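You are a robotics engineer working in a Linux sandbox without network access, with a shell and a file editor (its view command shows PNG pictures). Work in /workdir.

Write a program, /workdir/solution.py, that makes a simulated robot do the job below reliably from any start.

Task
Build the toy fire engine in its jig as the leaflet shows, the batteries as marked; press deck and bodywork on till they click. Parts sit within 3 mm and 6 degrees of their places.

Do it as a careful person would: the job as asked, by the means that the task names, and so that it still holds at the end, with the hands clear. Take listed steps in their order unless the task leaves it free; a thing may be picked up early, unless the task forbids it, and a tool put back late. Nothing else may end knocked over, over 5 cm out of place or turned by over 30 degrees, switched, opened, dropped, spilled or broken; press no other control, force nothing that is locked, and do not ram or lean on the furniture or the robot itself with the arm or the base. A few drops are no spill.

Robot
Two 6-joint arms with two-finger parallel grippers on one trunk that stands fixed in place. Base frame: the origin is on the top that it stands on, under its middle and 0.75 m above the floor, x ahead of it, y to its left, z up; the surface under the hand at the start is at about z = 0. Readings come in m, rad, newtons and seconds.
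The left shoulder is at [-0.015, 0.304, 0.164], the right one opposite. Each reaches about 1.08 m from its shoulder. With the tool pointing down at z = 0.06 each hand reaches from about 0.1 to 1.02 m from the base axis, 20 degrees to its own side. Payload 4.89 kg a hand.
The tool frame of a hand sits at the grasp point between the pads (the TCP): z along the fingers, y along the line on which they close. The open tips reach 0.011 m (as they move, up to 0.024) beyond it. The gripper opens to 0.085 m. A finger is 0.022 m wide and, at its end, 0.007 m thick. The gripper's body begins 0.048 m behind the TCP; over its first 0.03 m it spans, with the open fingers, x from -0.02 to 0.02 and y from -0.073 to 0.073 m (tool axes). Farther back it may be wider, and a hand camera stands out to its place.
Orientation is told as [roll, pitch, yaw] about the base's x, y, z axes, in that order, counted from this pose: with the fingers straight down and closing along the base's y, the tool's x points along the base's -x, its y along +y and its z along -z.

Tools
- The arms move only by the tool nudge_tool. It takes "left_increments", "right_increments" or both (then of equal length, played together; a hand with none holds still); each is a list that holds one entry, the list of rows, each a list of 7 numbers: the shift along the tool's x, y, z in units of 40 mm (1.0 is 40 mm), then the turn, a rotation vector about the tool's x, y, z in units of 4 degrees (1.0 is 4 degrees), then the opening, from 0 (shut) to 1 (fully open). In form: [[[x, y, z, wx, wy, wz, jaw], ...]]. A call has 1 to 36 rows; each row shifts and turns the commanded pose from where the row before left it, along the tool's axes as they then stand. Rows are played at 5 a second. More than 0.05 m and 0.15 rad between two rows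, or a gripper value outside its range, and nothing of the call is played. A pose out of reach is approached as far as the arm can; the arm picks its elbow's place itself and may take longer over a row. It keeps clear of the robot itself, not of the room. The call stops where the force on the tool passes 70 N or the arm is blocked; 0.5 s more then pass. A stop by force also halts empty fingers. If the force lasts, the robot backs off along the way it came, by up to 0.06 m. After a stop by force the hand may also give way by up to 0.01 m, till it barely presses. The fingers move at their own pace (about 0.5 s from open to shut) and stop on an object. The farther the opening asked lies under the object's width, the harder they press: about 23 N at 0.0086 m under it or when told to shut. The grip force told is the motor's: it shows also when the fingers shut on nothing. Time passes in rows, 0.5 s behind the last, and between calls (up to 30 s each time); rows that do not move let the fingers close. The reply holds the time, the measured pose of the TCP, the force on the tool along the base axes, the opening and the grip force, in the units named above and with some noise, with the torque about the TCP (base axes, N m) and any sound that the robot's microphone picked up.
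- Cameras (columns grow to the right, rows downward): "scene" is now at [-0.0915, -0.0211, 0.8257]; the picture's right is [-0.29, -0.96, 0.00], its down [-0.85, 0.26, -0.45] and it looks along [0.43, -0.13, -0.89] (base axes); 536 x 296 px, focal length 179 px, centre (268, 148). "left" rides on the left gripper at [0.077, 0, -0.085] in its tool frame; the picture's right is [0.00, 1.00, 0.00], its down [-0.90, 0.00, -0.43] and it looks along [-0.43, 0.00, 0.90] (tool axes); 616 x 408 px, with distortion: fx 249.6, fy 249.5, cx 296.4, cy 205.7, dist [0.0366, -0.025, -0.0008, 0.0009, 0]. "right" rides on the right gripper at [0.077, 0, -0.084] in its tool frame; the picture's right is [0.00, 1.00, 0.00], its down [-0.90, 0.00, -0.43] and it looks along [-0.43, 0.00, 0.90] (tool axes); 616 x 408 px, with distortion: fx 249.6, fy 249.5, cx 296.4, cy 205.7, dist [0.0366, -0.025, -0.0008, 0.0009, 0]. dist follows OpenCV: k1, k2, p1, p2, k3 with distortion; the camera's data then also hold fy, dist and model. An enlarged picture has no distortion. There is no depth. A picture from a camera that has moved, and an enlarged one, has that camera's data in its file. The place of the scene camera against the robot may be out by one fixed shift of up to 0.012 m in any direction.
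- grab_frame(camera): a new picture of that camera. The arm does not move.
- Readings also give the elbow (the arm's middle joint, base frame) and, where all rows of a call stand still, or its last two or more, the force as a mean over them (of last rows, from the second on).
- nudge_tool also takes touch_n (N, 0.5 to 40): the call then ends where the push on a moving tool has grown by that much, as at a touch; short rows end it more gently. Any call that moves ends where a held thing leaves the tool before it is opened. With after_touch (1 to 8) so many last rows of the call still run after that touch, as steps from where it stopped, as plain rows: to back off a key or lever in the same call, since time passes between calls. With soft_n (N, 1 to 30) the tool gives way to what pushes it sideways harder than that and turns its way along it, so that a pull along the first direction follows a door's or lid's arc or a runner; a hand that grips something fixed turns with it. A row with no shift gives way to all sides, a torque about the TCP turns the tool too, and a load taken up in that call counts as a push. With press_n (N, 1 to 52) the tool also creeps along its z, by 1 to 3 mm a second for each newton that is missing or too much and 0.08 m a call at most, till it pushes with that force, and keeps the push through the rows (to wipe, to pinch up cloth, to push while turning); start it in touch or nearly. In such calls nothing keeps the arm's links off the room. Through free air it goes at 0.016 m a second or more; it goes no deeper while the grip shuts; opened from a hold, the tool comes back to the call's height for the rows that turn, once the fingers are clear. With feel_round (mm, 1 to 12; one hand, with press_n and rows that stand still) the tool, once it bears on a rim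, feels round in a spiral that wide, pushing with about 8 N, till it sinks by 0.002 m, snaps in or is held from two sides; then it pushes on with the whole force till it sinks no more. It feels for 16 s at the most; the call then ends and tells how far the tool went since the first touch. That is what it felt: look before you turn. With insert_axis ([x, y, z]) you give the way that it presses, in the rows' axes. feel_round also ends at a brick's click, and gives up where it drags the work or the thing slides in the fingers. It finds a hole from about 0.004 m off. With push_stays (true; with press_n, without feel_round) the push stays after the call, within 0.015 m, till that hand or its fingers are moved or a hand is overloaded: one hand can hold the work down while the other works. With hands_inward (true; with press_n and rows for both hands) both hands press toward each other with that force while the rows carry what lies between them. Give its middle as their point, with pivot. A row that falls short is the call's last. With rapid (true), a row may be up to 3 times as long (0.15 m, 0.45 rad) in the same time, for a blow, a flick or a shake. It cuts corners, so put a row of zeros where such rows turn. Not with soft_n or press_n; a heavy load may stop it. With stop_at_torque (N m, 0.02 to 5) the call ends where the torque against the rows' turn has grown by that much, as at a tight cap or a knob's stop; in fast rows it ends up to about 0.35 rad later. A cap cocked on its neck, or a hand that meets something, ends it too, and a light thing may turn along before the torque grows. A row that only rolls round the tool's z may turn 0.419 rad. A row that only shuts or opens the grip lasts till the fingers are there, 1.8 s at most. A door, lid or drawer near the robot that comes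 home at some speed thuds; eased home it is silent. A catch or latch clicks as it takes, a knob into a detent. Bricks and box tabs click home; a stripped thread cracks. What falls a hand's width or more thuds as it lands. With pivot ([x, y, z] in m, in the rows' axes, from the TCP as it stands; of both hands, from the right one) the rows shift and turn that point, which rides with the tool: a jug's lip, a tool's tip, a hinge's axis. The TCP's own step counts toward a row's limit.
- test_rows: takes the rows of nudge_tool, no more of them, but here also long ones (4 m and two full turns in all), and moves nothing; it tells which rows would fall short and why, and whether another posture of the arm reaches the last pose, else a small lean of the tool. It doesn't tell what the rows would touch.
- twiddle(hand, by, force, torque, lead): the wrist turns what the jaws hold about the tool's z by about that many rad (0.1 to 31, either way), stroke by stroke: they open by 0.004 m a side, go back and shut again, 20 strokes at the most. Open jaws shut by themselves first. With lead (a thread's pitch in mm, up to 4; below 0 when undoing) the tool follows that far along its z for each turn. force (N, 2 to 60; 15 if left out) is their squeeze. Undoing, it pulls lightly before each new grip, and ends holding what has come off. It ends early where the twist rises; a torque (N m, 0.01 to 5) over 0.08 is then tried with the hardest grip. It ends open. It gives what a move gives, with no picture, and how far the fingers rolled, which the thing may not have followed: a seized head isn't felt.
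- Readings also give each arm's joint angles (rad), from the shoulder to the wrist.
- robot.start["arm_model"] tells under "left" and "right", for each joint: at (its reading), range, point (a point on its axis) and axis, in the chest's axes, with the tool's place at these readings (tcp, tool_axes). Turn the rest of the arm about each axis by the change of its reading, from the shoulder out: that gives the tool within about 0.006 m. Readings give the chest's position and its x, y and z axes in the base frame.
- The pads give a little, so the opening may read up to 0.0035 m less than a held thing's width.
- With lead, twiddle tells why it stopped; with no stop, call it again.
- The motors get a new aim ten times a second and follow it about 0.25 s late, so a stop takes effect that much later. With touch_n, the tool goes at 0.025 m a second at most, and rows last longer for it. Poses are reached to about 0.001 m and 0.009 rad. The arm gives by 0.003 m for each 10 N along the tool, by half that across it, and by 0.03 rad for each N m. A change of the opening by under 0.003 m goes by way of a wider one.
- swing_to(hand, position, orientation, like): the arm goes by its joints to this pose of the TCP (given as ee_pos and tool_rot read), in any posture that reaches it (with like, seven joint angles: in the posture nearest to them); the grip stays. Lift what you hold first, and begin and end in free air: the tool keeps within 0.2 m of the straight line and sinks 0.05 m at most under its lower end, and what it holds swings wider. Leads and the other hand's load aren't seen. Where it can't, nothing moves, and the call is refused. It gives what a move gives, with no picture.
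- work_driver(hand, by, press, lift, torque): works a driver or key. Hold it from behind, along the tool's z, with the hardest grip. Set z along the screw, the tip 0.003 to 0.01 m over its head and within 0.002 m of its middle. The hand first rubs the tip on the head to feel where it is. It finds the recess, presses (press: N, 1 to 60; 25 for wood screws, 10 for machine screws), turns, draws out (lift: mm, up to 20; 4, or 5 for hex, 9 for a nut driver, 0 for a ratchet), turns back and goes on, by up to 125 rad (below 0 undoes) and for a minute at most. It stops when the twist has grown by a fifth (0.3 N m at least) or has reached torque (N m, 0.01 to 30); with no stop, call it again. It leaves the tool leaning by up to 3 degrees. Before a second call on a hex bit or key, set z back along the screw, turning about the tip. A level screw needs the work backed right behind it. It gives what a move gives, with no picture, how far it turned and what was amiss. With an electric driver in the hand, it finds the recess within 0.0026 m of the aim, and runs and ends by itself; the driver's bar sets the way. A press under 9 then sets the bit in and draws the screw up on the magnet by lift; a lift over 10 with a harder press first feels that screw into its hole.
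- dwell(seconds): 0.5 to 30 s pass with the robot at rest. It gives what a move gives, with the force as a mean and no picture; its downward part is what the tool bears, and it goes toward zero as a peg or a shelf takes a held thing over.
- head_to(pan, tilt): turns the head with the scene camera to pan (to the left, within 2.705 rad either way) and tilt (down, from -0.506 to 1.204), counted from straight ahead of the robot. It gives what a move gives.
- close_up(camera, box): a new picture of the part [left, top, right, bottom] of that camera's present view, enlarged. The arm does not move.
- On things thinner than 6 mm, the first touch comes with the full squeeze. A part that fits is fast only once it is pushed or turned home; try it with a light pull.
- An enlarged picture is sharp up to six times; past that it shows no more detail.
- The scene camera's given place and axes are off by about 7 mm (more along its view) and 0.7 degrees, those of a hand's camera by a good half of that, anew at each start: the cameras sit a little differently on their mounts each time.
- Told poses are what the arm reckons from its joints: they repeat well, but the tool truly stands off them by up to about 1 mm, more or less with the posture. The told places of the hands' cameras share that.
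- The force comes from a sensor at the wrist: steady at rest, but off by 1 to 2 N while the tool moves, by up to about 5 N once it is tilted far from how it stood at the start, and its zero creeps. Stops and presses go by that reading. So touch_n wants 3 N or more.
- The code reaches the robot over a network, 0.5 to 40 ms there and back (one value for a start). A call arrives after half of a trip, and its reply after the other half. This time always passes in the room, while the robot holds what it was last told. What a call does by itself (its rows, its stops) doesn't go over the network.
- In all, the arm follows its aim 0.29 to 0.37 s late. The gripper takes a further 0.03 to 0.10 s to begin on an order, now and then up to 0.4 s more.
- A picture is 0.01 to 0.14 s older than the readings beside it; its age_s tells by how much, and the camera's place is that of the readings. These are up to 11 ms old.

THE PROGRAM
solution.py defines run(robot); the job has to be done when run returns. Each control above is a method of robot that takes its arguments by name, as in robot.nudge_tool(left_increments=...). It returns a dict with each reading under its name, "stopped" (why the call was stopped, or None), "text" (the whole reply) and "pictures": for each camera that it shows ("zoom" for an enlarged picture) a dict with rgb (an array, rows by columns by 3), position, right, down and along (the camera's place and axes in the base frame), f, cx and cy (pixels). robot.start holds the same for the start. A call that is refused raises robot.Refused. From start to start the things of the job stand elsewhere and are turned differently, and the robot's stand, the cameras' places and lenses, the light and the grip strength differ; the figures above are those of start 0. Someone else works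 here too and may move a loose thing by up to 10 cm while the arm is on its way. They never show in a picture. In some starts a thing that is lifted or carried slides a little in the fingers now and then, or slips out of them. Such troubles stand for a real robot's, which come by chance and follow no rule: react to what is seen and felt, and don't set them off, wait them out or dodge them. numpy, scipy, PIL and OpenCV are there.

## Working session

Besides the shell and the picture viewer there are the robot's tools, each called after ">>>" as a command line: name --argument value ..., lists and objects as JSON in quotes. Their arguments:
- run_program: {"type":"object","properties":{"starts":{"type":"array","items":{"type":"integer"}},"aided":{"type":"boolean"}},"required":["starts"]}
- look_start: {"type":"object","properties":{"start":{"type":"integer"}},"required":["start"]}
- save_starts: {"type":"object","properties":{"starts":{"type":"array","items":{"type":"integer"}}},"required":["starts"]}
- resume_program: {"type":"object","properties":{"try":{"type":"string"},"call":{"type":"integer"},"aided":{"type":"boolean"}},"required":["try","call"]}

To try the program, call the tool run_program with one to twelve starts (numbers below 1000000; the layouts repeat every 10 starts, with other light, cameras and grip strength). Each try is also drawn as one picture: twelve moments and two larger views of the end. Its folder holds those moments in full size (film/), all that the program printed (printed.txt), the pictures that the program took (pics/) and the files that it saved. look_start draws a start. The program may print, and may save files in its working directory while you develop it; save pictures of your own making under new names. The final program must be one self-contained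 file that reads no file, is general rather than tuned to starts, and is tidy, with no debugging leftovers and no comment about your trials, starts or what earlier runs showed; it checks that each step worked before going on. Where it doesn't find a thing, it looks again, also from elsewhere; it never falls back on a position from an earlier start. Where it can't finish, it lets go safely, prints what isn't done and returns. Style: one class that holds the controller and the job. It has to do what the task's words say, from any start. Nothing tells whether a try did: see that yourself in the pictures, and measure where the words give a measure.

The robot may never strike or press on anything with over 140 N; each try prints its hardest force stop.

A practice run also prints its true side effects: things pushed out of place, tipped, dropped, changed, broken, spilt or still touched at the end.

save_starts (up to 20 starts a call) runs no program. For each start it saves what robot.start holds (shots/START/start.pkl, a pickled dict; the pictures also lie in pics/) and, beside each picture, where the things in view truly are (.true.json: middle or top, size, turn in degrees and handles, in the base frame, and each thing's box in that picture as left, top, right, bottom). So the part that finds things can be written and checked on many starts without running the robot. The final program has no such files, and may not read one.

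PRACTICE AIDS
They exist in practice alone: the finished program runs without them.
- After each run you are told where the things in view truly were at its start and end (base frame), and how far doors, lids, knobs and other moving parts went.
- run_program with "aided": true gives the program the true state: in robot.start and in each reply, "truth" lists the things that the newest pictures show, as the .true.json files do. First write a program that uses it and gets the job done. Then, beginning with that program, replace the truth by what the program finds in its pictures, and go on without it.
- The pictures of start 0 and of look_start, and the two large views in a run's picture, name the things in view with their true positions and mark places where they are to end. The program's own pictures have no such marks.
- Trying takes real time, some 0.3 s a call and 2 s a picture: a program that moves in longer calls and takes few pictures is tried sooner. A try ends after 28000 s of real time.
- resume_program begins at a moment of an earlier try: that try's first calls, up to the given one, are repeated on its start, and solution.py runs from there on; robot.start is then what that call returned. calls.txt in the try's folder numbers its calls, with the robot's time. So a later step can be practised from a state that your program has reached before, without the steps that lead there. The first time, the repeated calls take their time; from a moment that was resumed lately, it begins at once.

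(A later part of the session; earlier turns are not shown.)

View /tmp/m.png

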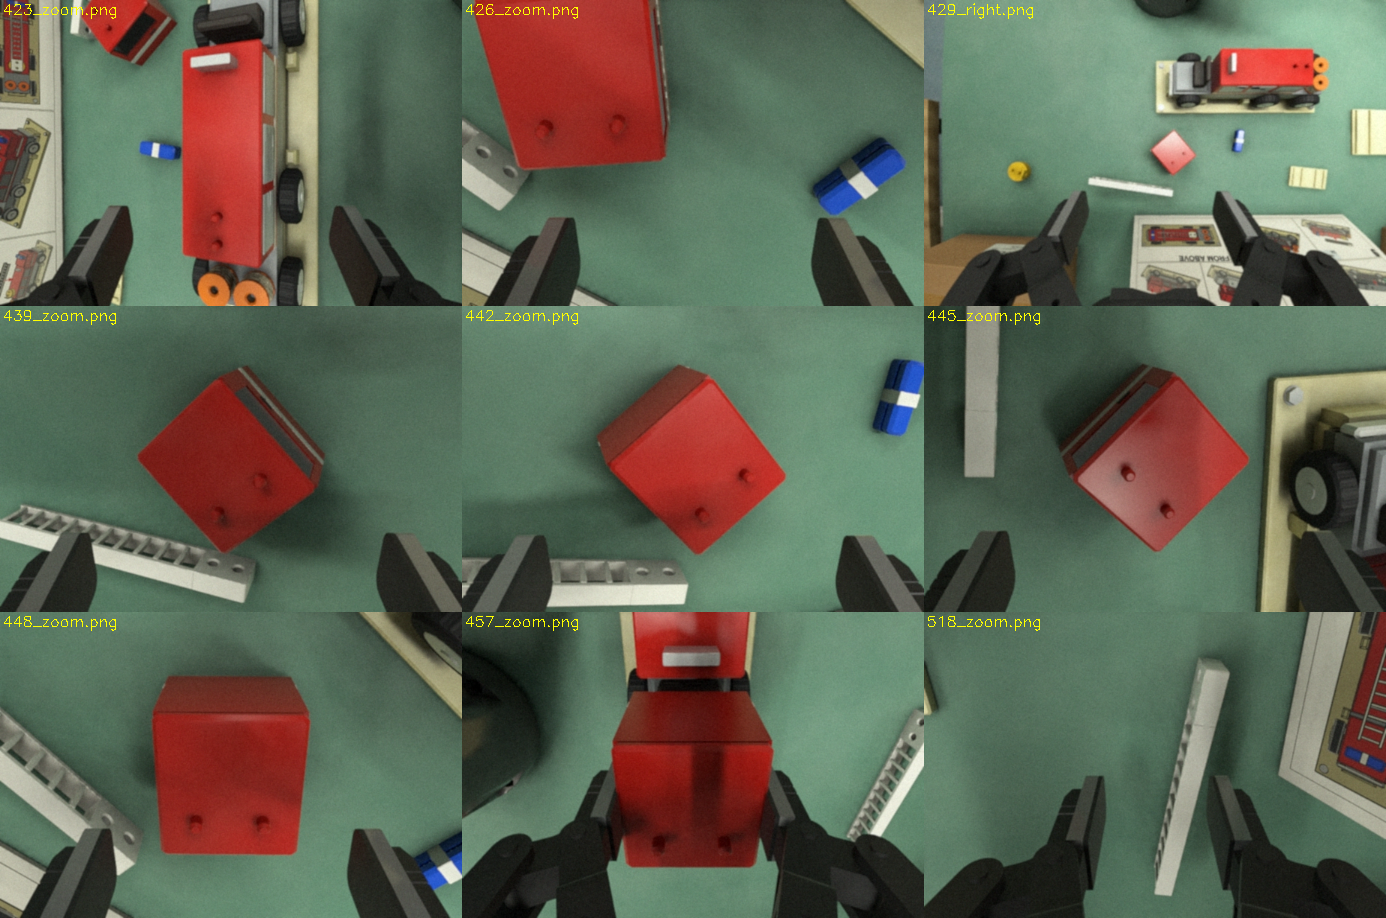

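```bash
cd /workdir; python - <<'E'
import cv2,numpy as np,glob,os
d='runs/042_start224/pics/'
fs=[f for f in sorted(glob.glob(d+'*.png')) if 20<=int(os.path.basename(f)[:3])<=110 or 174<=int(os.path.basename(f)[:3])<=194]
ims=[]
for f in fs:
    im=cv2.resize(cv2.imread(f),(270,180)); cv2.putText(im,os.path.basename(f)[:-4],(2,14),0,.5,(0,255,255),1); ims.append(im)
while len(ims)%5: ims.append(np.zeros_like(ims[0]))
cv2.imwrite('/tmp/m.png',np.vstack([np.hstack(ims[i:i+5]) for i in range(0,len(ims),5)]))
E
sed -n 30,62p runs/042_start224/calls.txt | tr '\n' ';'
```

```text
30 36.9 s test_rows;31 39.1 s nudge_tool;32 39.2 s grab_frame;33 39.5 s test_rows;34 41.3 s nudge_tool;35 41.3 s grab_frame;36 67.3 s test_rows;37 72.1 s nudge_tool;38 72.1 s close_up;39 84.8 s test_rows;40 87.8 s nudge_tool;41 87.8 s close_up;42 91.9 s test_rows;43 92.9 s nudge_tool;44 94.5 s nudge_tool;45 95.5 s nudge_tool;46 96.5 s nudge_tool;47 96.5 s test_rows;48 100.0 s nudge_tool;49 104.7 s nudge_tool;50 105.8 s nudge_tool;51 107.2 s nudge_tool;52 111.1 s test_rows;53 118.7 s nudge_tool;54 118.7 s close_up;55 122.8 s test_rows;56 123.8 s nudge_tool;57 126.0 s nudge_tool;58 127.0 s nudge_tool;59 128.0 s nudge_tool;60 128.1 s test_rows;61 135.3 s nudge_tool;62 135.3 s close_up;
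```

View /tmp/m.png

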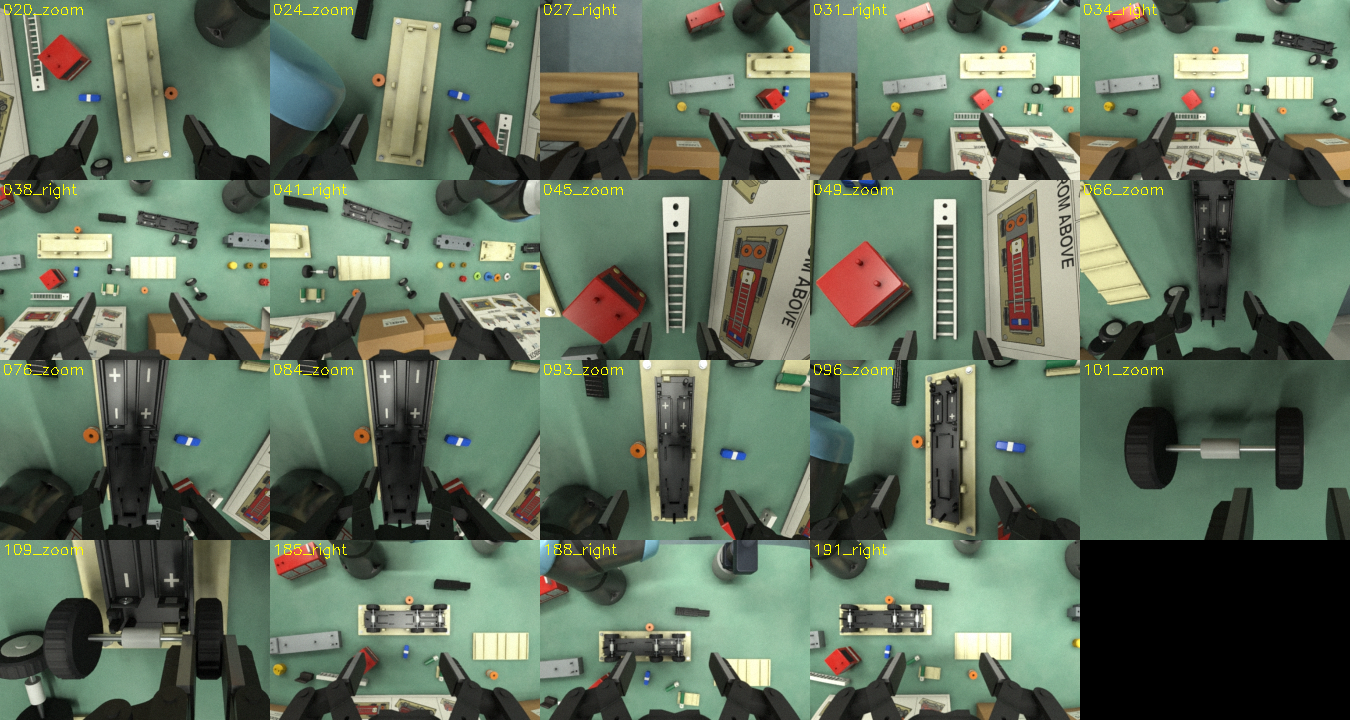

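```bash
cd /workdir; cat dev/harness.py; cat dev/mk.py; grep -n -A14 "^GRIPS\|^SPARE_GRIPS\|^PINCHES" src/*.py | cut -c1-170 | head -70
```

```text
# practice harness: logs calls, draws fits, keeps states for resume_program
import sys,pickle,time,os,traceback,glob as _glob
LOG=open('log.txt','w')
def log(*a): print(*a,file=LOG,flush=True)
def say(*a): log(*a); print(*a)
def r1(v,n=1): return np.round(np.asarray(v,float),n).tolist()
def ptxt(m): return f"({m[0,3]/MM:.1f},{m[1,3]/MM:.1f},{m[2,3]/MM:.1f} y{np.degrees(yaw_of(m)):.1f})"
NAME={id(v):k for k,v in SHAPES.items()}
CUR=Record(n=0,b=None,depth=0,truth=None,ref=None,drop=False,close=[]); RNG=np.random.default_rng()
def overlay(view,body,place,others,col):
    if not hasattr(view,'no'): return
    if getattr(view,'im',None) is None: view.im=(255*(view.rgb/255.)**.7).astype(np.uint8)
    e=visible_edges(view,body,place,others,4)
    for a in np.round(project(view,moved(place,e.points))).astype(int): view.im[a[1],a[0]]=col
    cv2.imwrite(f'fit_{view.no:03d}.png',view.im[...,::-1])
_fit,_recognise=fit,recognise
def fit(views,body,place,spread,others=(),pivot=np.eye(4),*a,**k):
    new,q=_fit(views,body,place,spread,others,pivot,*a,**k)
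    if not CUR.depth:
        ref=CUR.ref if CUR.ref is not None and id(body) in NAME else place
        d=inv(ref@pivot)@new@pivot
        log('   fit',*[getattr(v,'no','-') for v in views],NAME.get(id(body),'engine'),'d',r1(d[:3,3]/MM),r1(np.degrees(turn_of(d))),'q %.2f'%q)
        for v in views: overlay(v,body,new,others,(255,0,255) if id(body) in NAME else (0,255,255))
    return new,q
TN={'chassis':'chassis','wheel axle':'axle','drive gearbox':'gearbox','penlight battery':'battery','bench seat':'seat','hose reel':'reel','deck':'deck','cab':'cab','light bar':'lightbar','tank body':'tank','turntable':'turntable','ladder':'ladder'}
def truth(label,kind,place,axes=None):
    S=SHAPES[kind]; c=moved(place,(S.low+S.high)/2); T=[t for t in CUR.truth or [] if TN.get(t['name'])==kind]
    if T:
        t=min(T,key=lambda t:norm(t['centre']-c)); R=(place if axes is None else axes)[:3,:3]
        log('   TRUE',label,kind,r1((t['centre']-c)@R/MM),'yaw',r1((t['yaw']-np.degrees(yaw_of(place))+90)%180-90),'tilt',t['tilt'])
def recognise(view,kind,place,others=(),*a,**k):
    CUR.depth+=1; new,q=_recognise(view,kind,place,others,*a,**k); CUR.depth-=1
    if CUR.b.verbose: log('   rec',getattr(view,'no','-'),kind,ptxt(place),'->',ptxt(new),'q %.2f'%q); overlay(view,SHAPES[kind],new,others,(255,0,255))
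    return new,q
DROPPED=set()
class Dev(FireEngineBuilder):
    verbose=True; last_stop=None
    def __init__(s,robot): super().__init__(robot); CUR.b=s; s.t0=time.time()
    def call(s,name,**k):
        CUR.n+=1; r=super().call(name,**k); CUR.truth=r.get('truth') or CUR.truth; s.last_stop=r.get('stopped') or s.last_stop
        hand='left' if 'left_increments' in k else 'right' if 'right_increments' in k else k.get('camera') or k.get('hand') or s.active or 'right'
        extra=' | '.join(l for l in r['text'].split('\n') if l and not l.startswith(('t:','left_','right_','chest','head pan','left joints','right joints','The pictures','pictures','stops so far')))
        if 'leant' in extra or 'its limit' in extra or 'pop' in extra: print(CUR.n,extra[:90])
        if name=='test_rows':
            if 'in reach' not in extra: log(CUR.n,name,extra[:300])
        elif name in('close_up','grab_frame'):
            log(CUR.n,name,hand); pickle.dump(dict(pic=list(r['pictures'].values())[0],mount=s.mount.get(hand),tool=s.tool(hand) if hand in SIDE else None,width=s.width(hand) if hand in SIDE else 0,hand=hand,truth=r.get('truth'),jig=s.jig,built=s.built,loose=s.loose,step=s.step.name,now={a:b for a,b in s.now.items() if a!='pictures'}),open(f'pic_{CUR.n:03d}.pkl','wb'))
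        else:
            rows=k.get(hand+'_increments',[[]])[0]; opt={a:(r1(b,2) if a=='insert_axis' else b) for a,b in k.items() if 'increments' not in a}
            log(CUR.n,'t%.1f'%r['t'],name[:5],hand[0],len(rows),opt or '',ptxt(s.tool(hand)),'F',r1(r[hand+'_force']),'w%.1f'%s.width(hand),'g%.0f'%r[hand+'_grasp_force'],extra[:260].replace('the force on the tool changed by as much as was asked; the commanded pose now lies on the row\'s line, as far along as the tool got','TOUCH'))
        return r
    def close_up(s,*a,**k): v=super().close_up(*a,**k); v.no=CUR.n; return v
    def frame(s,*a,**k): v=super().frame(*a,**k); v.no=CUR.n; return v
    def identify(s,views,kind,*a,**k):
        s.verbose=False; f=super().identify(views,kind,*a,**k); s.verbose=True
        log('  identify',kind,[ptxt(p) for p in f]); return f
    def calibrate(s,hand):
        new=hand not in s.mount; ok=super().calibrate(hand)
        if new: log('  calibrate',hand,ok,*((r1(s.mount[hand][:3,3]/MM),r1(np.degrees(turn_of(s.mount[hand])),2),ptxt(s.jig)) if ok else ()))
        return ok
    def set_in(s,plan):
        n=CUR.n; ok=super().set_in(plan); d=s.tool(s.active)[:3,3]-(s.seat_of(s.step)@plan.hold)[:3,3]; log('  SET',s.step.name,ok,r1(d/MM),'calls',CUR.n-n)
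        if CUR.n-n>6: say('set_in',s.step.name,ok,n,CUR.n-n)
        return ok
    def relay(s,part):
        t=time.time(); f=fallen_over(part); r=super().relay(part)
        if f or not r: say('relay',part.kind,'fallen' if f else '',r,CUR.n)
        return r
    def pick(s,plan):
        log(f"  PICK {plan.part.kind} {plan.hand} cost {plan.cost:.1f} lean {np.degrees(np.arccos(min(1,-take_of(plan)[2,2]))):.0f} room {plan.room/MM:.1f} at {ptxt(plan.part.pose)} goal {ptxt(plan.goal)} tilt {np.degrees(norm(turn_of(plan.lie))):.0f} w {plan.width}")
        nb=len(plan.part.barred); ok=super().pick(plan)
        if not ok and len(plan.part.barred)>nb: say('pick failed',plan.part.kind,CUR.n)
        return ok
    def carry(s,plan):
        key=(s.step.name,len(s.built)); CUR.drop=RNG.random()<DROP and key not in DROPPED; mine=CUR.drop
        if mine: DROPPED.add(key)
        s.last_stop=None; ok=super().carry(plan); CUR.drop=False
        if not ok and not mine: say('carry failed',plan.part.kind,CUR.n,str(s.last_stop)[-60:-20])
        return ok
    def line_up(s,plan):
        CUR.ref=held=s.tool(plan.hand)@inv(plan.hold); old=plan.hold; r=super().line_up(plan); CUR.ref=None
        d=old@inv(plan.hold)
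        if norm(d-np.eye(4))>5e-4: say('slid',s.step.name,CUR.n,r1(d[:3,3]/MM),r1(np.degrees(turn_of(d))))
        truth('held',plan.part.kind,held,flat(yaw=yaw_of(plan.hold@np.eye(4))+yaw_of(held))); return r
    def look_at(s,hand,part):
        r=super().look_at(hand,part); truth('loose',part.kind,part.pose); return r
    def read_marks(s):
        r=super().read_marks(); log('  marks',r,s.plus_forward); return r
    def put_back(s,plan): say('put back',plan.part.kind,CUR.n); super().put_back(plan)
    def press(s,step,*a): n=s.not_fast(); r=super().press(step,*a); say('pressed',step.name,r,n,'->',s.not_fast(),CUR.n); return r
    def check(s,part):
        r=super().check(part); truth('seated',s.step.kind,s.seat_of(s.step) if r is None else s.jig@r)
        if r is None: say('check failed',s.step.name,CUR.n)
        return r
    def search_for(s,kind,views,hints=()):
        n=CUR.n; known=s.things(); T=[t for t in CUR.truth or [] if TN.get(t['name'])==kind]; CUR.close=[]
        CUR.depth+=1; ok=super().search_for(kind,views,hints); CUR.depth-=1
        p=s.loose[-1].pose if ok else None; T=[t for t in CUR.truth or [] if TN.get(t['name'])==kind] or T
        pickle.dump(dict(kind=kind,views=[v.no for v in views],close=[v.no for v in CUR.close],known=[(NAME[id(b)],m) for b,m in known],fixed=s.fixed,truth=T,found=p,hints=hints),open(f'search_{n:03d}.pkl','wb'))
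        if ok:
            c=middle_of(SHAPES[kind],p); t=min(T,key=lambda t:norm(t['centre']-c)) if T else None
            say('found',kind,n,ptxt(p),'up',r1(p[2,:3],2),*(('err',r1((t['centre']-c)/MM,0),'yaw',t['yaw'],'tilt',t['tilt']) if t else ()))
            for v in CUR.close: overlay(v,SHAPES[kind],p,s.things(s.loose[-1]),(255,0,255))
        else: say('NOT found',kind,n,[(t['centre'],t['tilt']) for t in T])
        return ok
    def look_round(s,*a): v=super().look_round(*a); CUR.close=CUR.close+v if CUR.depth else v; return v
    def survey(s): say('survey',CUR.n) if s.loose or len(s.built)>1 else 0; super().survey()
    def play(s,hand,path,still=0,**k):
        if CUR.drop:
            CUR.drop=False; n=int(RNG.integers(2,min(len(path),12)+1)); tilt=pose(turn=RNG.normal(size=3)*(.04,.08,.04)*(n<len(path)-3))
            head=path[:n-1]+[path[n-1]@tilt]; head=line(s.aim[hand],head[0],.05,.14)+[q for a,c in zip(head,head[1:]) for q in line(a,c,.05,.14)]
            tail=[q@tilt for q in (path[n:n+2]+[path[min(n+1,len(path)-1)]]*3)[:3]]; rows=s.rows(hand,head+tail)
            for r in rows[-4:]: r[6]=min(1,(s.width(hand)+8)/JAW)
            for i in range(0,len(rows),36): s.call('nudge_tool',**{hand+'_increments':[rows[i:i+36]]})
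            s.aim[hand]=s.tool(hand); say(f'DROP {s.step.name} {n}/{len(path)} call {CUR.n}'); return 'dropped'
        return super().play(hand,path,still,**k)
    def keep(s):
        d={k:v for k,v in vars(s).items() if k not in('robot','now')}
        pickle.dump(d,open(f'state_{CUR.n:03d}.pkl','wb'))
    def put_on(s,step):
        if step.name in s.built: return True
        log(f'== {step.name} (call {CUR.n}, t {s.now["t"]:.0f}, wall {time.time()-s.t0:.0f})'); s.keep()
        if STOP_AT==step.name: return False
        return super().put_on(step)
    def prepare(s):
        log(f'== prepare (call {CUR.n}, t {s.now["t"]:.0f}, wall {time.time()-s.t0:.0f})'); s.keep(); super().prepare()
def run(robot):
    b=Dev(robot)
    try:
        if RESUME:
            vars(b).update(pickle.load(open(RESUME,'rb'))); b.t0=time.time(); CUR.n=int(RESUME[-7:-4]); b.step=[s for s in STEPS if s.name==b.step.name][0]
            exec(AFTER,dict(globals(),b=b))
        else: b.build()
    except Exception: log(traceback.format_exc()); print(traceback.format_exc()[-700:])
    say('calls',CUR.n,'t',b.now['t'],'wall %.0f'%(time.time()-b.t0))
"""mk.py final | dev [resume=FILE] [stop=STEP] [after=CODE]"""
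import sys,glob
src=''.join(open(f).read() for f in sorted(glob.glob('/workdir/src/*.py')))
if sys.argv[1]=='dev':
    o=dict(a.split('=',1) for a in sys.argv[2:]); r=o.get('resume')
    after=o.get('after','all(b.put_on(s) for s in STEPS)')
    if after.endswith('.py'): after=open(after).read()
    src+=f"\n\nRESUME={('/workdir/'+r) if r else None!r}\nSTOP_AT={o.get('stop')!r}\nDROP={o.get('drop',0)}\nAFTER={after!r}\n"+open('/workdir/dev/harness.py').read()
compile(src,'solution.py','exec'); open('/workdir/solution.py','w').write(src); print(len(src.splitlines()),'lines')
src/e_arm.py:68:GRIPS = dict(
src/e_arm.py-69-    chassis=grips(56, 1.5, xs=(8, 28, -32, 46, -55)), axle=grips(14, 32.5, ys=(36, -36), lean=0),
src/e_arm.py-70-    battery=grips(14, 4.3, xs=(0, 3, -3), lean=30), gearbox=grips(25.6, 8, xs=(-5, -25, 8)),
src/e_arm.py-71-    deck=grips(56, 3, xs=(5, 28, 50)),
src/e_arm.py-72-    reel=grips(26, 1.5, yaws=(90,)), seat=grips(40, 1.5) + grips(22, 1.5, yaws=(90,), cost=1),
src/e_arm.py-73-    tank=grips(56, 20, xs=(0, 25, -20)), cab=grips(56, 26),
src/e_arm.py-74-    turntable=grips(38, 1.5) + grips(38, 1.5, yaws=(45, 90, 135), cost=.4),
src/e_arm.py-75-    lightbar=grips(14, 1.5, yaws=(90,)) + grips(44, 1.5, cost=.3), ladder=grips(26, 1.5, xs=(-40, -64, -15, 10)))
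src/e_arm.py-76-
src/e_arm.py-77-# Further ones, to fetch a part out of a tight spot.
src/e_arm.py:78:SPARE_GRIPS = dict(
src/e_arm.py-79-    chassis=grips(56, 1.5, xs=(75, -80, 115, -115), cost=3),
src/e_arm.py-80-    axle=grips(43.4, 15, ys=(36, -36), yaws=(90,), lean=0, cost=1) + grips(11.2, 17, yaws=(90,), lean=0, cost=2),
src/e_arm.py-81-    battery=grips(14, 5.3, xs=(16, -16), lean=30, cost=1) + grips(50, 3, yaws=(90,), lean=30, cost=2),
src/e_arm.py-82-    gearbox=grips(25.6, 13, xs=(-5, -45), cost=1) + grips(19.6, 10, xs=(45,), cost=2),
src/e_arm.py-83-    deck=grips(56, 11, xs=(5, -35, 50, -75, 85, -115, 115), cost=2), reel=grips(26, 10, cost=1),
src/e_arm.py-84-    seat=grips(40, 7, cost=1) + grips(7, 20, xs=(-7.5,), yaws=(90,), cost=2),
src/e_arm.py-85-    tank=grips(56, 34, xs=(0, 30, -30, 58, -58), cost=1), cab=grips(62, 30, yaws=(90,), cost=1) + grips(56, 42, cost=1),
src/e_arm.py-86-    turntable=grips(38, 7, yaws=(0, 45, 90, 135), cost=1), lightbar=grips(14, 7, ys=(0, 14, -14), yaws=(90,), cost=1),
src/e_arm.py-87-    ladder=grips(26, 5, xs=(-10, 30, -70, 70), cost=2))
src/e_arm.py-88-
src/e_arm.py-89-
src/e_arm.py-90-def pinches(width, across, *centres, depths=(6, 1, -3), yaws=(0,)):
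src/e_arm.py-91-    """Ways to hold a part between two faces from any side: the pads close along that axis of it, and the tips
src/e_arm.py-92-    reach so deep beyond one of these points (mm)."""
--
src/e_arm.py:101:PINCHES = dict(
src/e_arm.py-102-    chassis=pinches(56, 'y', (120, 0, 4), (-120, 0, 4)) + pinches(8.8, 'z', (10, 26, 4.4), (10, -26, 4.4), depths=(5,)),
src/e_arm.py-103-    axle=(pinches(43.4, 'x', (0, 36, 21.7), (0, -36, 21.7), depths=(6,))
src/e_arm.py-104-          + pinches(14, 'y', (0, 36, 21.7), (0, -36, 21.7), depths=(-11,))),
src/e_arm.py-105-    battery=pinches(14, 'y', (0, 0, 7)),
src/e_arm.py-106-    gearbox=(pinches(25.6, 'y', (-48, 0, 10)) + pinches(19.6, 'y', (48, 0, 10))
src/e_arm.py-107-             + pinches(21.4, 'z', (0, 5, 10.7), (0, -5, 10.7), depths=(4, 0))),
src/e_arm.py-108-    deck=pinches(56, 'y', (115, 0, 10), (-115, 0, 10)) + pinches(21, 'z', (0, 18, 10.5), (0, -18, 10.5), depths=(4,)),
src/e_arm.py-109-    reel=pinches(26, 'y', (0, 0, 9.8)), seat=pinches(40, 'y', (-2, 0, 10)) + pinches(22, 'x', (0, 0, 9)),
src/e_arm.py-110-    tank=pinches(56, 'y', (50, 0, 22), (-50, 0, 22)) + pinches(44, 'z', (0, 16, 22), (0, -16, 22), depths=(4,)),
src/e_arm.py-111-    cab=pinches(56, 'y', (0, 0, 26), depths=(-6,)) + pinches(62, 'x', (0, 0, 22), depths=(-6,)),
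src/e_arm.py-112-    turntable=pinches(38, 'y', (0, 0, 7), yaws=range(0, 180, 20)),
src/e_arm.py-113-    lightbar=pinches(44, 'y', (0, 0, 7), depths=(3, 0, -2)) + pinches(14, 'x', (0, 0, 7)),
src/e_arm.py-114-    ladder=pinches(26, 'y', (-72, 0, 6), (72, 0, 6)) + pinches(12, 'z', (-45, 9, 6), (-45, -9, 6), depths=(4, 1)))
src/e_arm.py-115-
```

```bash
cd /workdir; cat src/e_arm.py
```

```text
# ---------------------------------------------------------------- the robot's build

SIDE = dict(left=1, right=-1)
DOWN = pose(turn=(0, PI, 0))
CAMERA = pose((.0767, 0, -.085), (0, -.445, 0)) @ flat(yaw=PI / 2)
JAW, RELEASE = 85, 5     # the full opening, and by how much more than its width a part is let go (mm)
PAD = 4                  # how far behind the fingertips a part is held (mm)
SHORT = 1.2 * MM         # how far above its place a part may be let go
LIMB, STOUT = .062, .085  # the room that the arm's links, and the upper arm, need round their middle lines
WELL_CLEAR = .015        # the room that the hand likes to have on its way
STROKE = shape((BLACK, [block(-11, 11, -50, 50, 0, 25)]))       # what the fingertips pass through as they move


def other(hand):
    return 'left' if hand == 'right' else 'right'


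def base_of(hand):
    return np.array([.06, .42 * SIDE[hand], 0])


def fingertip(width):
    """How far (mm) the tips reach beyond the TCP at this opening (mm)."""
    return np.sqrt(57 ** 2 - (width / 2 - 5.5) ** 2) - 32.6


@lru_cache(None)
def gripper(width):
    """The hand in its tool frame, at an opening in whole mm."""
    tip, half = fingertip(width), width / 2

    def slab(x, *outline):
        return np.array([(s * x, y, z) for s in (1, -1) for y, z in outline], float)

    finger = [block(-11, 11, half, half + 7.5, tip - 37.5, tip),
              slab(8, (half + 7, tip - 5), (half + 14.5, tip - 11), (half + 14.5, tip - 45), (half + 7, tip - 45)),
              slab(14, (half + 4, tip - 40), (half + 16, tip - 38), (half + 32, tip - 52), (half + 31, tip - 64),
                   (73, -80), (66, -95), (30, -85)),
              slab(20, (half + 1, tip - 47), (half + 8, tip - 41), (half + 14, tip - 48), (19, -84), (6, -80))]
    body = [block(-20, 20, -22, 22, -78, -52), lathe(0, 0, [(38, -145), (38, -90), (30, -62)], sides=12),
            lathe(0, 0, [(45, -300), (45, -145)], sides=12)]
    return shape((BLACK, [half for solid in finger for half in mirrored(solid, y=True)] + body),
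                 (DARK, [block(38, 100, -25, 25, -125, -95)]))


def under_tips(width):
    """What the fingertips have come down on, in the tool frame, at this opening (mm)."""
    tip = fingertip(width)
    return shape((GREY, mirrored(block(-11, 11, width / 2, width / 2 + 7.5, tip, tip + 9), y=True)))


def grips(width, tips, xs=(0,), ys=(0,), yaws=(0,), lean=50, cost=0.):
    """Ways to hold a part, the best first, as the tool's pose in its frame. The fingertips come down to the
    height tips (mm), and the hand may lean (degrees)."""
    def hold(x, y, yaw, tilt):
        pads = flat(x * MM, y * MM, (tips + PAD * np.cos(tilt) + 11 * abs(np.sin(tilt))) * MM, yaw)
        return pads @ pose(turn=(0, tilt, 0)) @ DOWN @ flat(z=(PAD - fingertip(width)) * MM)

    return [Record(width=width, lean=abs(tilt), hold=hold(x, y, *np.radians([yaw + flip, tilt])),
                   cost=cost + .4 * rank + (tilt / 10) ** 2 * .35 + .4 * bool(tilt))
            for rank, x in enumerate(xs) for y in ys for yaw in yaws for flip in (0, 180)
            for tilt in range(-lean, lean + 1, 10)]


# The grips that leave the fingers room where the part is put on.
GRIPS = dict(
    chassis=grips(56, 1.5, xs=(8, 28, -32, 46, -55)), axle=grips(14, 32.5, ys=(36, -36), lean=0),
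    battery=grips(14, 4.3, xs=(0, 3, -3), lean=30), gearbox=grips(25.6, 8, xs=(-5, -25, 8)),
    deck=grips(56, 3, xs=(5, 28, 50)),
    reel=grips(26, 1.5, yaws=(90,)), seat=grips(40, 1.5) + grips(22, 1.5, yaws=(90,), cost=1),
    tank=grips(56, 20, xs=(0, 25, -20)), cab=grips(56, 26),
    turntable=grips(38, 1.5) + grips(38, 1.5, yaws=(45, 90, 135), cost=.4),
    lightbar=grips(14, 1.5, yaws=(90,)) + grips(44, 1.5, cost=.3), ladder=grips(26, 1.5, xs=(-40, -64, -15, 10)))

# Further ones, to fetch a part out of a tight spot.
SPARE_GRIPS = dict(
    chassis=grips(56, 1.5, xs=(75, -80, 115, -115), cost=3),
    axle=grips(43.4, 15, ys=(36, -36), yaws=(90,), lean=0, cost=1) + grips(11.2, 17, yaws=(90,), lean=0, cost=2),
    battery=grips(14, 5.3, xs=(16, -16), lean=30, cost=1) + grips(50, 3, yaws=(90,), lean=30, cost=2),
    gearbox=grips(25.6, 13, xs=(-5, -45), cost=1) + grips(19.6, 10, xs=(45,), cost=2),
    deck=grips(56, 11, xs=(5, -35, 50, -75, 85, -115, 115), cost=2), reel=grips(26, 10, cost=1),
    seat=grips(40, 7, cost=1) + grips(7, 20, xs=(-7.5,), yaws=(90,), cost=2),
    tank=grips(56, 34, xs=(0, 30, -30, 58, -58), cost=1), cab=grips(62, 30, yaws=(90,), cost=1) + grips(56, 42, cost=1),
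    turntable=grips(38, 7, yaws=(0, 45, 90, 135), cost=1), lightbar=grips(14, 7, ys=(0, 14, -14), yaws=(90,), cost=1),
    ladder=grips(26, 5, xs=(-10, 30, -70, 70), cost=2))


def pinches(width, across, *centres, depths=(6, 1, -3), yaws=(0,)):
    """Ways to hold a part between two faces from any side: the pads close along that axis of it, and the tips
    reach so deep beyond one of these points (mm)."""
    axis = dict(x=flat(yaw=PI / 2), y=flat(), z=pose(turn=(PI / 2, 0, 0)))[across]
    return [Record(width=width, cost=4 + .7 * rank, hold=flat(*np.multiply(centre, MM), np.radians(yaw)) @ axis
                   @ pose(turn=(0, angle, 0)) @ flat(yaw=flip) @ flat(z=(depth - fingertip(width)) * MM))
            for centre in centres for yaw in yaws for angle in np.arange(36) * PI / 18 for flip in (0, PI)
            for rank, depth in enumerate(depths)]


# Those for a part that has fallen over, or that lies out of reach of the others.
PINCHES = dict(
    chassis=pinches(56, 'y', (120, 0, 4), (-120, 0, 4)) + pinches(8.8, 'z', (10, 26, 4.4), (10, -26, 4.4), depths=(5,)),
    axle=(pinches(43.4, 'x', (0, 36, 21.7), (0, -36, 21.7), depths=(6,))
          + pinches(14, 'y', (0, 36, 21.7), (0, -36, 21.7), depths=(-11,))),
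    battery=pinches(14, 'y', (0, 0, 7)),
    gearbox=(pinches(25.6, 'y', (-48, 0, 10)) + pinches(19.6, 'y', (48, 0, 10))
             + pinches(21.4, 'z', (0, 5, 10.7), (0, -5, 10.7), depths=(4, 0))),
    deck=pinches(56, 'y', (115, 0, 10), (-115, 0, 10)) + pinches(21, 'z', (0, 18, 10.5), (0, -18, 10.5), depths=(4,)),
    reel=pinches(26, 'y', (0, 0, 9.8)), seat=pinches(40, 'y', (-2, 0, 10)) + pinches(22, 'x', (0, 0, 9)),
    tank=pinches(56, 'y', (50, 0, 22), (-50, 0, 22)) + pinches(44, 'z', (0, 16, 22), (0, -16, 22), depths=(4,)),
    cab=pinches(56, 'y', (0, 0, 26), depths=(-6,)) + pinches(62, 'x', (0, 0, 22), depths=(-6,)),
    turntable=pinches(38, 'y', (0, 0, 7), yaws=range(0, 180, 20)),
    lightbar=pinches(44, 'y', (0, 0, 7), depths=(3, 0, -2)) + pinches(14, 'x', (0, 0, 7)),
    ladder=pinches(26, 'y', (-72, 0, 6), (72, 0, 6)) + pinches(12, 'z', (-45, 9, 6), (-45, -9, 6), depths=(4, 1)))


def above_mat(tool, *widths):
    return all(moved(tool, gripper(round(width)).corners)[:, 2].min() > .7 * MM for width in widths)


def least_tilt(body, hold, width):
    """A part's pose on the mat, as nearly upright as the hand that holds it so can put it; None if it cannot."""
    axis, lean = np.cross(hold[:3, 2], (0, 0, -1)) + 1e-9, np.arccos(np.clip(-hold[2, 2], -1, 1))
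    for steepest in np.radians([70, 60, 50, 40]):
        lie = pose(turn=axis / norm(axis) * max(lean - steepest, 0))
        corner = body.corners[np.argmin(moved(lie, body.corners)[:, 2])]
        lie = shifted(lie, corner * (1, 1, 0) - moved(lie, corner))
        if above_mat(lie @ hold, width, width + RELEASE):
            return lie
    return None


def column(radius, z0, z1, x=0, y=0):
    return lathe(x, y, [(radius, z0), (radius, z1)], sides=16)


MAST = shape((DARK, [column(54, 0, 100, -5), block(-70, 30, -40, 40, 100, 800)]))
WALL = shape((GREY, [block(730, 800, -1500, 1500, 0, 1500)]))      # the hands never work beyond the bench's back
MAST_AXIS = np.array([[(-.02, 0, 0)], [(-.02, 0, .8)]])
FOOT = shape((DARK, [column(76, 0, 25), column(63, 25, 230)]))
FOOT_ROOM = shape((DARK, [lathe(0, 0, [(78, 0), (104, 47), (108, 80), (108, 110), (63, 230)])]))   # to be kept free
SHOULDER = shape((DARK, [column(62, 0, 210)]))
UPPER_ARM, FOREARM = (shape((GREY, [column(radius, -radius, length + radius)]))
                      for radius, length in ((62, 425), (50, 392)))
UPPER_ARM_ROOM = shape((GREY, [lathe(0, 0, [(33, -82), (80, -35), (87, 0), (87, 425), (60, 490)], sides=16)]))


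def posture(hand, tools):
    """How the arm stands for each of these tool poses, with its elbow up."""
    top = base_of(hand) + (0, 0, .164)
    wrist = tools[:, :3, 3] - .242 * tools[:, :3, 2] - top
    radius = norm(wrist[:, :2], axis=1)
    heading = np.arctan2(wrist[:, 1], wrist[:, 0]) + SIDE[hand] * np.arcsin(np.minimum(.134 / radius, 1))
    ahead = np.column_stack([np.cos(heading), np.sin(heading), 0 * heading])
    across = np.cross((0, 0, 1), ahead)
    link = np.cross(tools[:, :3, 2], across)
    link /= norm(link, axis=1)[:, None]
    out, up = ((wrist - .1 * link) * ahead).sum(1), (wrist - .1 * link)[:, 2]
    span = np.hypot(out, up)
    lift = np.arctan2(up, out) + np.arccos(np.clip((.425 ** 2 - .392 ** 2 + span ** 2) / (.85 * span), -1, 1))
    elbow = top + .425 * (np.cos(lift)[:, None] * ahead + np.outer(np.sin(lift), (0, 0, 1)))
    inward = -.134 * SIDE[hand] * across
    return Record(heading=heading, radius=radius, span=span, lift=lift, top=top, inward=inward, elbow=elbow,
                  wrist=top + out[:, None] * ahead + np.outer(up, (0, 0, 1)),
                  roll=np.arctan2(-(link * tools[:, :3, 1]).sum(1), -(link * tools[:, :3, 0]).sum(1)))


def to_segment(points, a, b):
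    """Distances from the points (n x k x 3) to one segment for each n."""
    a, b = np.broadcast_arrays(a, b)
    way, points = (b - a)[:, None], points - a[:, None]
    along = np.clip((points * way).sum(-1) / (way * way).sum(-1), 0, 1)
    return norm(points - along[..., None] * way, axis=-1)


def arm_allows(hand, tools, width=None):
    """Whether the arm reaches all the poses and, with the hand so far open (mm), stays off the robot itself."""
    tools = np.array(tools)
    arm = posture(hand, tools)
    if not ((arm.radius > .16) & (arm.span > .155) & (arm.span < .8) & (arm.lift < 3.1)
            & (np.abs(arm.roll) < 2.98) & (np.abs(arm.heading) < 2.9)).all():
        return False
    if width is None:
        return True
    shoulder, points = arm.top + arm.inward, gripper(round(width)).outline[::7]
    own, mast = [(base_of(hand)[None], arm.top), (arm.top, shoulder), (shoulder, arm.elbow + arm.inward)], MAST_AXIS
    tests = [(points, .09, own), (points, .091, [mast]), (CAMERA[None, :3, 3], .1, [(arm.elbow, arm.wrist)])]
    return all(to_segment(swept(tools, points).reshape(len(tools), -1, 3), *link).min() > room
               for points, room, links in tests for link in links)


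def shoulder_gap(hand, tools, load):
    """The least room between the points of the hand's load (tool frame) and its own shoulder and upper arm."""
    arm, points = posture(hand, np.array(tools)), swept(tools, load[::2]).reshape(len(tools), -1, 3)
    return to_segment(points, arm.top + arm.inward, arm.elbow + arm.inward).min() - STOUT


def limbs_clear(hand, tools, scene):
    """Whether the arm's links stay off the bench and the scene at these tool poses."""
    tools = np.array(tools)
    arm = posture(hand, tools)
    chain = [arm.top + arm.inward, arm.elbow + arm.inward, arm.elbow, arm.wrist, arm.wrist + arm.inward,
             tools[:, :3, 3] - .242 * tools[:, :3, 2]]
    points = np.concatenate([np.linspace(a, b, 7)[1:].reshape(-1, 3) for a, b in zip(chain, chain[1:])])
    others, round_shoulder = [entry for entry in scene if entry[0] is not FOOT_ROOM], STOUT + 3 * MM
    return (points[:, 2].min() > LIMB and gap(points, scene, LIMB) >= LIMB
            and gap(chain[0], others, round_shoulder) >= round_shoulder)


def laid_along(a, b):
    """A pose at a whose z axis points at b."""
    way = (b - a) / norm(b - a)
    axis = np.cross((0, 0, 1), way) + 1e-9
    return pose(a, axis / norm(axis) * np.arccos(way[2]))


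def arm_scene(hand, tool, width, upper=UPPER_ARM):
    """The whole arm as a scene of (shape, pose)."""
    arm = posture(hand, tool[None])
    inward, elbow = arm.inward[0], arm.elbow[0]
    return [(FOOT, pose(base_of(hand))), (SHOULDER, laid_along(arm.top, arm.top + inward)),
            (upper, laid_along(arm.top + inward, elbow + inward)), (FOREARM, laid_along(elbow, arm.wrist[0])),
            (gripper(round(width)), tool)]


def aside(hand, bearing):
    """A pose for the idle hand, high up and so far round its base to the outer side."""
    return pose(base_of(hand)) @ flat(yaw=bearing * SIDE[hand]) @ flat(.42, 0, .36) @ DOWN


def viewpoint(target, distance, yaw, slant=0., toward=0.):
    """The tool's pose whose camera looks at the target, its sight slanted from the vertical to the heading toward."""
    tilt = pose(turn=(slant * np.sin(toward), -slant * np.cos(toward), 0))
    return pose(target) @ tilt @ flat(z=distance, yaw=yaw + PI / 2) @ pose(turn=(PI, 0, 0)) @ inv(CAMERA)


# ---------------------------------------------------------------- paths (lists of tool poses, one for each row)

def line(a, b, step=.04, turn=.13):
    """The poses after a, up to b."""
    count = int(max(norm((b - a)[:3, 3]) / step, norm(turn_of(inv(a) @ b)) / turn)) + 1
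    return [between(a, b, (k + 1) / count) for k in range(count)]


def leg(a, b):
    return line(a, b, .03) if norm(a - b) > 1e-4 else []


def raised(tool, height):
    return shifted(tool, (0, 0, height))


def backed(tool, height):
    """The tool drawn up by this height in the plane of its pads; close to an arm's foot, back along its fingers."""
    close = np.clip((.16 - min(norm((tool[:3, 3] - base_of(hand))[:2]) for hand in SIDE)) / .02, 0, 1)
    way = (1 - close) * ((0, 0, 1) - tool[2, 1] * tool[:3, 1]) - close * tool[:3, 2]
    return shifted(tool, way * height / max(way[2], .5))


def off_feet(points):
    """The level shift that takes the low ones of these points out from under the room round the arms' feet."""
    away = np.concatenate([points - base_of(hand) for hand in SIDE])
    depth = (FOOT_ROOM.high[0] + 4 * MM - norm(away[:, :2], axis=1)) * (away[:, 2] < .11)
    deepest = away[np.argmax(depth)] * (1, 1, 0)
    return deepest / norm(deepest) * max(depth.max(), 0)


def swing(hand, a, b, radius):
    """From a to b, straight where that keeps the radius from the arm's base, and never rolling through its stop."""
    base, arm = base_of(hand), posture(hand, np.array([a, b]))
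    ends = np.array([a[:3, 3], b[:3, 3]]) - base
    bearing, far = np.arctan2(ends[:, 1], ends[:, 0]), norm(ends[:, :2], axis=1)
    yaw = arm.heading + arm.roll + wrap(np.array([yaw_of(a), yaw_of(b)]) - arm.heading - arm.roll)
    tilts = [flat(yaw=-turn) @ shifted(end, -end[:3, 3]) for turn, end in zip(yaw, (a, b))]
    u = np.linspace(0, 1, 400)
    arc = min(abs(bearing[1] - bearing[0]), 2.8) / PI
    chord = np.sinc(arc) / ((1 - u) * np.sinc((1 - u) * arc) / far[0] + u * np.sinc(u * arc) / far[1])
    angle = np.interp(u, (0, 1), bearing)
    xy = np.maximum(chord, radius)[:, None] * np.column_stack([np.cos(angle), np.sin(angle)])
    bend = turn_of(inv(tilts[0]) @ tilts[1])
    effort = np.maximum(np.hypot(norm(np.diff(xy, axis=0), axis=1), (ends[1, 2] - ends[0, 2]) / 399) / .044,
                        (abs(yaw[1] - yaw[0]) + norm(bend)) / 399 / .135)
    effort = np.concatenate([[0], np.cumsum(effort + 1e-9)])
    path = [flat(np.interp(v, u, xy[:, 0]) + base[0], np.interp(v, u, xy[:, 1]) + base[1],
                 np.interp(v, (0, 1), ends[:, 2]), np.interp(v, (0, 1), yaw)) @ tilts[0] @ pose(turn=bend * v)
            for v in np.interp(np.linspace(0, effort[-1], int(effort[-1]) + 2), effort, u)]
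    return leg(a, path[0]) + path[1:] + leg(path[-1], b)


def swept(tools, points):
    tools = np.array(tools)
    return (points @ tools[:, :3, :3].transpose(0, 2, 1) + tools[:, None, :3, 3]).reshape(-1, 3)


def shaft_gap(tool, width, height, scene):
    """The room round the hand as it comes down to this pose from that height above it."""
    points = gripper(round(width)).outline
    least = gap(moved(tool, points), scene, 6 * MM)
    return least and gap(swept([backed(tool, z) for z in np.arange(0, height, .008) + .008], points), scene, least)


def way_out(hand, start, scene, width, load):
    """The path, from the start on, that draws a load from under the arms' feet and then, at need and where there
    is room, low over the bench from under the shoulder."""
    points = np.concatenate([gripper(round(width)).outline, load])
    shift = off_feet(moved(start, points))
    clear = raised(shifted(start, shift), .7 * norm(shift))
    outward = np.arctan2(*(start[:3, 3] - base_of(hand))[1::-1])
    for far, lift, turn in [(0, 0, 0), *itertools.product((.03, .06, .09, .12), (.04, .02), (0, .6, -.6, 1.2, -1.2))]:
        low = raised(clear, lift)
        out = shifted(low, far * flat(yaw=outward + turn)[:3, 0])
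        up = leg(out, raised(out, .1))
        if not far and shoulder_gap(hand, up, load) > 6 * MM:
            break
        level = [low, *line(low, out, .008)]
        if (far and shoulder_gap(hand, level + up, load) > 6 * MM and arm_allows(hand, level + up, width)
                and gap(swept(level, points), scene, 3 * MM) >= 3 * MM):
            return [start, *leg(start, clear), *leg(clear, low), low, *leg(low, out), out]
    return [start, *leg(start, clear), *leg(start, clear)[-1:]]


def route(hand, start, goal, scene, width, load=STROKE.outline, sag=0.):
    """A path up, over and down that keeps the hand, so far open (mm), and the points of its load (tool frame),
    which may sag so far, well clear of the scene, or else as clear as can be; None if there is none."""
    points = np.concatenate([gripper(round(width)).outline, load, load - sag * goal[2, :3]])
    below = max(tool[2, 3] - moved(tool, points)[:, 2].min() for tool in (start, goal))
    path, widest = None, 3 * MM
    for height in (.07, .1, .135, .2, .06, .045):
        a, b = (raised(tool, max(height + below - tool[2, 3], 0)) for tool in (start, goal))
        up, down = leg(start, a), leg(b, goal)
        if not arm_allows(hand, [*up[1:], b, *down], width) or shoulder_gap(hand, [*up[1:], b, *down], load) < widest:
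            continue
        for radius, front in ((0, 0), (.27, 0), (.33, 0), (0, .23), (.39, 0), (.33, .23)):
            c, d = (shifted(tool, (max(front - tool[0, 3], 0) * (front and abs(tool[1, 3]) < .3), 0, 0))
                    for tool in (a, b))
            over = leg(a, c) + swing(hand, c, d, radius) + leg(d, b)
            checked = up[1:] + over + down
            if not (arm_allows(hand, checked, width) and limbs_clear(hand, checked, scene)):
                continue
            tools = [between(q, p, third / 3) for p, q in zip([a, *over], over) for third in range(3)]
            room = min(gap(swept(tools, points), scene, WELL_CLEAR), shoulder_gap(hand, checked, load))
            if room > widest:
                path, widest = up + up[-1:] + over + (over[-1:] + down if down else []), room + MM
            if widest >= WELL_CLEAR:
                return path
    return path
```

```bash
cd /workdir; cat > solution.py <<'E'
import cv2
def run(robot):
    s=robot.start
    print(s['text'][:900])
    r=robot.grab_frame(camera='right')
    cv2.imwrite('peek.png',r['pictures']['right']['rgb'][...,::-1])
    print([t for t in r.get('truth',[]) if t['name'] in('ladder','cab')])
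E
```

```text
(no output)
```

>>> resume_program --try "042_start224" --call 49 --aided true

```text
start 224: the program ran to its end; ended at 105 s after 1 calls; force stops 0; side effects: fe ladder is still touched; picture: runs/043_start224/film.png
truly, at the start (base frame, m): chassis middle [0.179, 0.112, 0.015], turned 78.0 degrees; wheel axle middle [0.259, 0.176, 0.022], turned -12.0 degrees; wheel axle middle [0.453, 0.227, 0.022], turned -55.0 degrees; wheel axle middle [0.374, -0.092, 0.022], turned 177.0 degrees; drive gearbox middle [0.16, -0.119, 0.011], turned 85.0 degrees; penlight battery middle [0.46, -0.107, 0.012], turned -6.0 degrees; penlight battery middle [0.455, -0.153, 0.012], turned -6.0 degrees; bench seat middle [0.468, -0.616, 0.017], turned 167.0 degrees; hose reel middle [0.21, -0.262, 0.01], turned -176.0 degrees; hose reel middle [0.46, 0.018, 0.01], turned 165.0 degrees; deck middle [0.354, -0.63, 0.018], turned -84.0 degrees; cab middle [0.413, -0.356, 0.029], turned 37.0 degrees; light bar middle [0.384, -0.273, 0.008], turned -99.0 degrees; turntable middle [0.446, -0.713, 0.012], turned -110.0 degrees; ladder middle [0.488, -0.383, 0.006], turned -90.0 degrees; wheel rest middle [0.365, 0.055, 0.005], turned -90.0 degrees
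truly, at the end (base frame, m): chassis middle [0.179, 0.112, 0.015], turned 78.0 degrees; wheel axle middle [0.259, 0.176, 0.022], turned -12.0 degrees; wheel axle middle [0.453, 0.227, 0.022], turned -55.0 degrees; wheel axle middle [0.374, -0.092, 0.022], turned 177.0 degrees; drive gearbox middle [0.16, -0.119, 0.011], turned 85.0 degrees; penlight battery middle [0.46, -0.107, 0.012], turned -6.0 degrees; penlight battery middle [0.455, -0.153, 0.012], turned -6.0 degrees; bench seat middle [0.468, -0.616, 0.017], turned 167.0 degrees; hose reel middle [0.21, -0.262, 0.01], turned -176.0 degrees; hose reel middle [0.46, 0.018, 0.01], turned 165.0 degrees; deck middle [0.354, -0.63, 0.018], turned -84.0 degrees; cab middle [0.407, -0.409, 0.029], turned 41.0 degrees; light bar middle [0.384, -0.273, 0.008], turned -99.0 degrees; tank body middle [0.086, -0.622, 0.029], turned 111.0 degrees; ladder middle [0.456, -0.489, 0.033], turned -90.0 degrees; carton of ladders middle [0.65, -0.72, 0.055], turned -92.0 degrees
t: 104.7
left_ee_pos: [-0.25, 0.7034, 0.3596]
left_tool_rot: [0.0, 0.0, 2.4]
left_force: [0.2, 0.0, 0.1]
left_moment: [0.0, 0.03, 0.0]
left_grip_width: 0.0853
left_grasp_force: 0.0
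left_joint angles: [-2.726, -0.222, 0.0, 1.733, 1.511, 1.571, -0.326]
left_elbow: [0.1481, 0.389, 0.579]
right_ee_pos: [0.4563, -0.5712, 0.0297]
right_tool_rot: [-0.002, 0.538, -1.573]
right_force: [-0.6, -1.5, 2.2]
right_moment: [0.31, -0.07, -0.1]
right_grip_width: 0.026
right_grasp_force: 38.4
right_joint angles: [-0.888, 0.271, 0.0, 2.149, 1.984, 1.243, 0.611]
right_elbow: [0.1371, -0.5032, 0.5738]
right joints allow a turn about the tool's z of: [2.443, -3.665]
chest position: [0.0, -0.0001, 0.164]
chest axes: [[1.0, 0.0, 0.0], [0.0, 1.0, 0.0], [0.0, 0.0, 1.0]]
head pan, tilt: [-0.433, 1.115]
stopped in row 21 (right hand): the force on the tool changed by as much as was asked; the commanded pose now lies
[{'name': 'cab', 'centre': [0.407, -0.409, 0.029], 'size': [0.062, 0.056, 0.058], 'yaw': 41.0, 'tilt': 0, 'foot_top_z': [0.0, 0.059]}, {'name': 'ladder', 'centre': [0.456, -0.489, 0.033], 'size': [0.164, 0.026, 0.012], 'yaw': -90.0, 'tilt': 19, 'foot_top_z': [0.0, 0.065]}]
```

>>> resume_program --try "042_start224" --call 47 --aided true

```text
start 224: the program ran to its end; ended at 97 s after 1 calls; force stops 0; side effects: fe ladder is still touched; picture: runs/044_start224/film.png
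truly, at the start (base frame, m): chassis middle [0.179, 0.112, 0.015], turned 78.0 degrees; wheel axle middle [0.259, 0.176, 0.022], turned -12.0 degrees; wheel axle middle [0.453, 0.227, 0.022], turned -55.0 degrees; wheel axle middle [0.374, -0.092, 0.022], turned 177.0 degrees; drive gearbox middle [0.16, -0.119, 0.011], turned 85.0 degrees; penlight battery middle [0.46, -0.107, 0.012], turned -6.0 degrees; penlight battery middle [0.455, -0.153, 0.012], turned -6.0 degrees; bench seat middle [0.468, -0.616, 0.017], turned 167.0 degrees; hose reel middle [0.21, -0.262, 0.01], turned -176.0 degrees; hose reel middle [0.46, 0.018, 0.01], turned 165.0 degrees; deck middle [0.354, -0.63, 0.018], turned -84.0 degrees; cab middle [0.413, -0.356, 0.029], turned 37.0 degrees; light bar middle [0.384, -0.273, 0.008], turned -99.0 degrees; turntable middle [0.446, -0.713, 0.012], turned -110.0 degrees; ladder middle [0.488, -0.383, 0.006], turned -90.0 degrees; wheel rest middle [0.365, 0.055, 0.005], turned -90.0 degrees
truly, at the end (base frame, m): chassis middle [0.179, 0.112, 0.015], turned 78.0 degrees; wheel axle middle [0.259, 0.176, 0.022], turned -12.0 degrees; wheel axle middle [0.453, 0.227, 0.022], turned -55.0 degrees; wheel axle middle [0.374, -0.092, 0.022], turned 177.0 degrees; drive gearbox middle [0.16, -0.119, 0.011], turned 85.0 degrees; penlight battery middle [0.46, -0.107, 0.012], turned -6.0 degrees; penlight battery middle [0.455, -0.153, 0.012], turned -6.0 degrees; bench seat middle [0.468, -0.616, 0.017], turned 167.0 degrees; hose reel middle [0.21, -0.262, 0.01], turned -176.0 degrees; hose reel middle [0.46, 0.018, 0.01], turned 165.0 degrees; deck middle [0.354, -0.63, 0.018], turned -84.0 degrees; cab middle [0.408, -0.409, 0.029], turned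 41.0 degrees; light bar middle [0.384, -0.273, 0.008], turned -99.0 degrees; tank body middle [0.086, -0.622, 0.029], turned 111.0 degrees; ladder middle [0.488, -0.383, 0.006], turned -90.0 degrees; leaflet middle [0.63, -0.27, 0.133], turned -89.0 degrees
every row is in reach
[{'name': 'cab', 'centre': [0.408, -0.409, 0.029], 'size': [0.062, 0.056, 0.058], 'yaw': 41.0, 'tilt': 0, 'foot_top_z': [0.0, 0.059]}, {'name': 'ladder', 'centre': [0.488, -0.383, 0.006], 'size': [0.164, 0.026, 0.012], 'yaw': -90.0, 'tilt': 0, 'foot_top_z': [0.0, 0.012]}]
```

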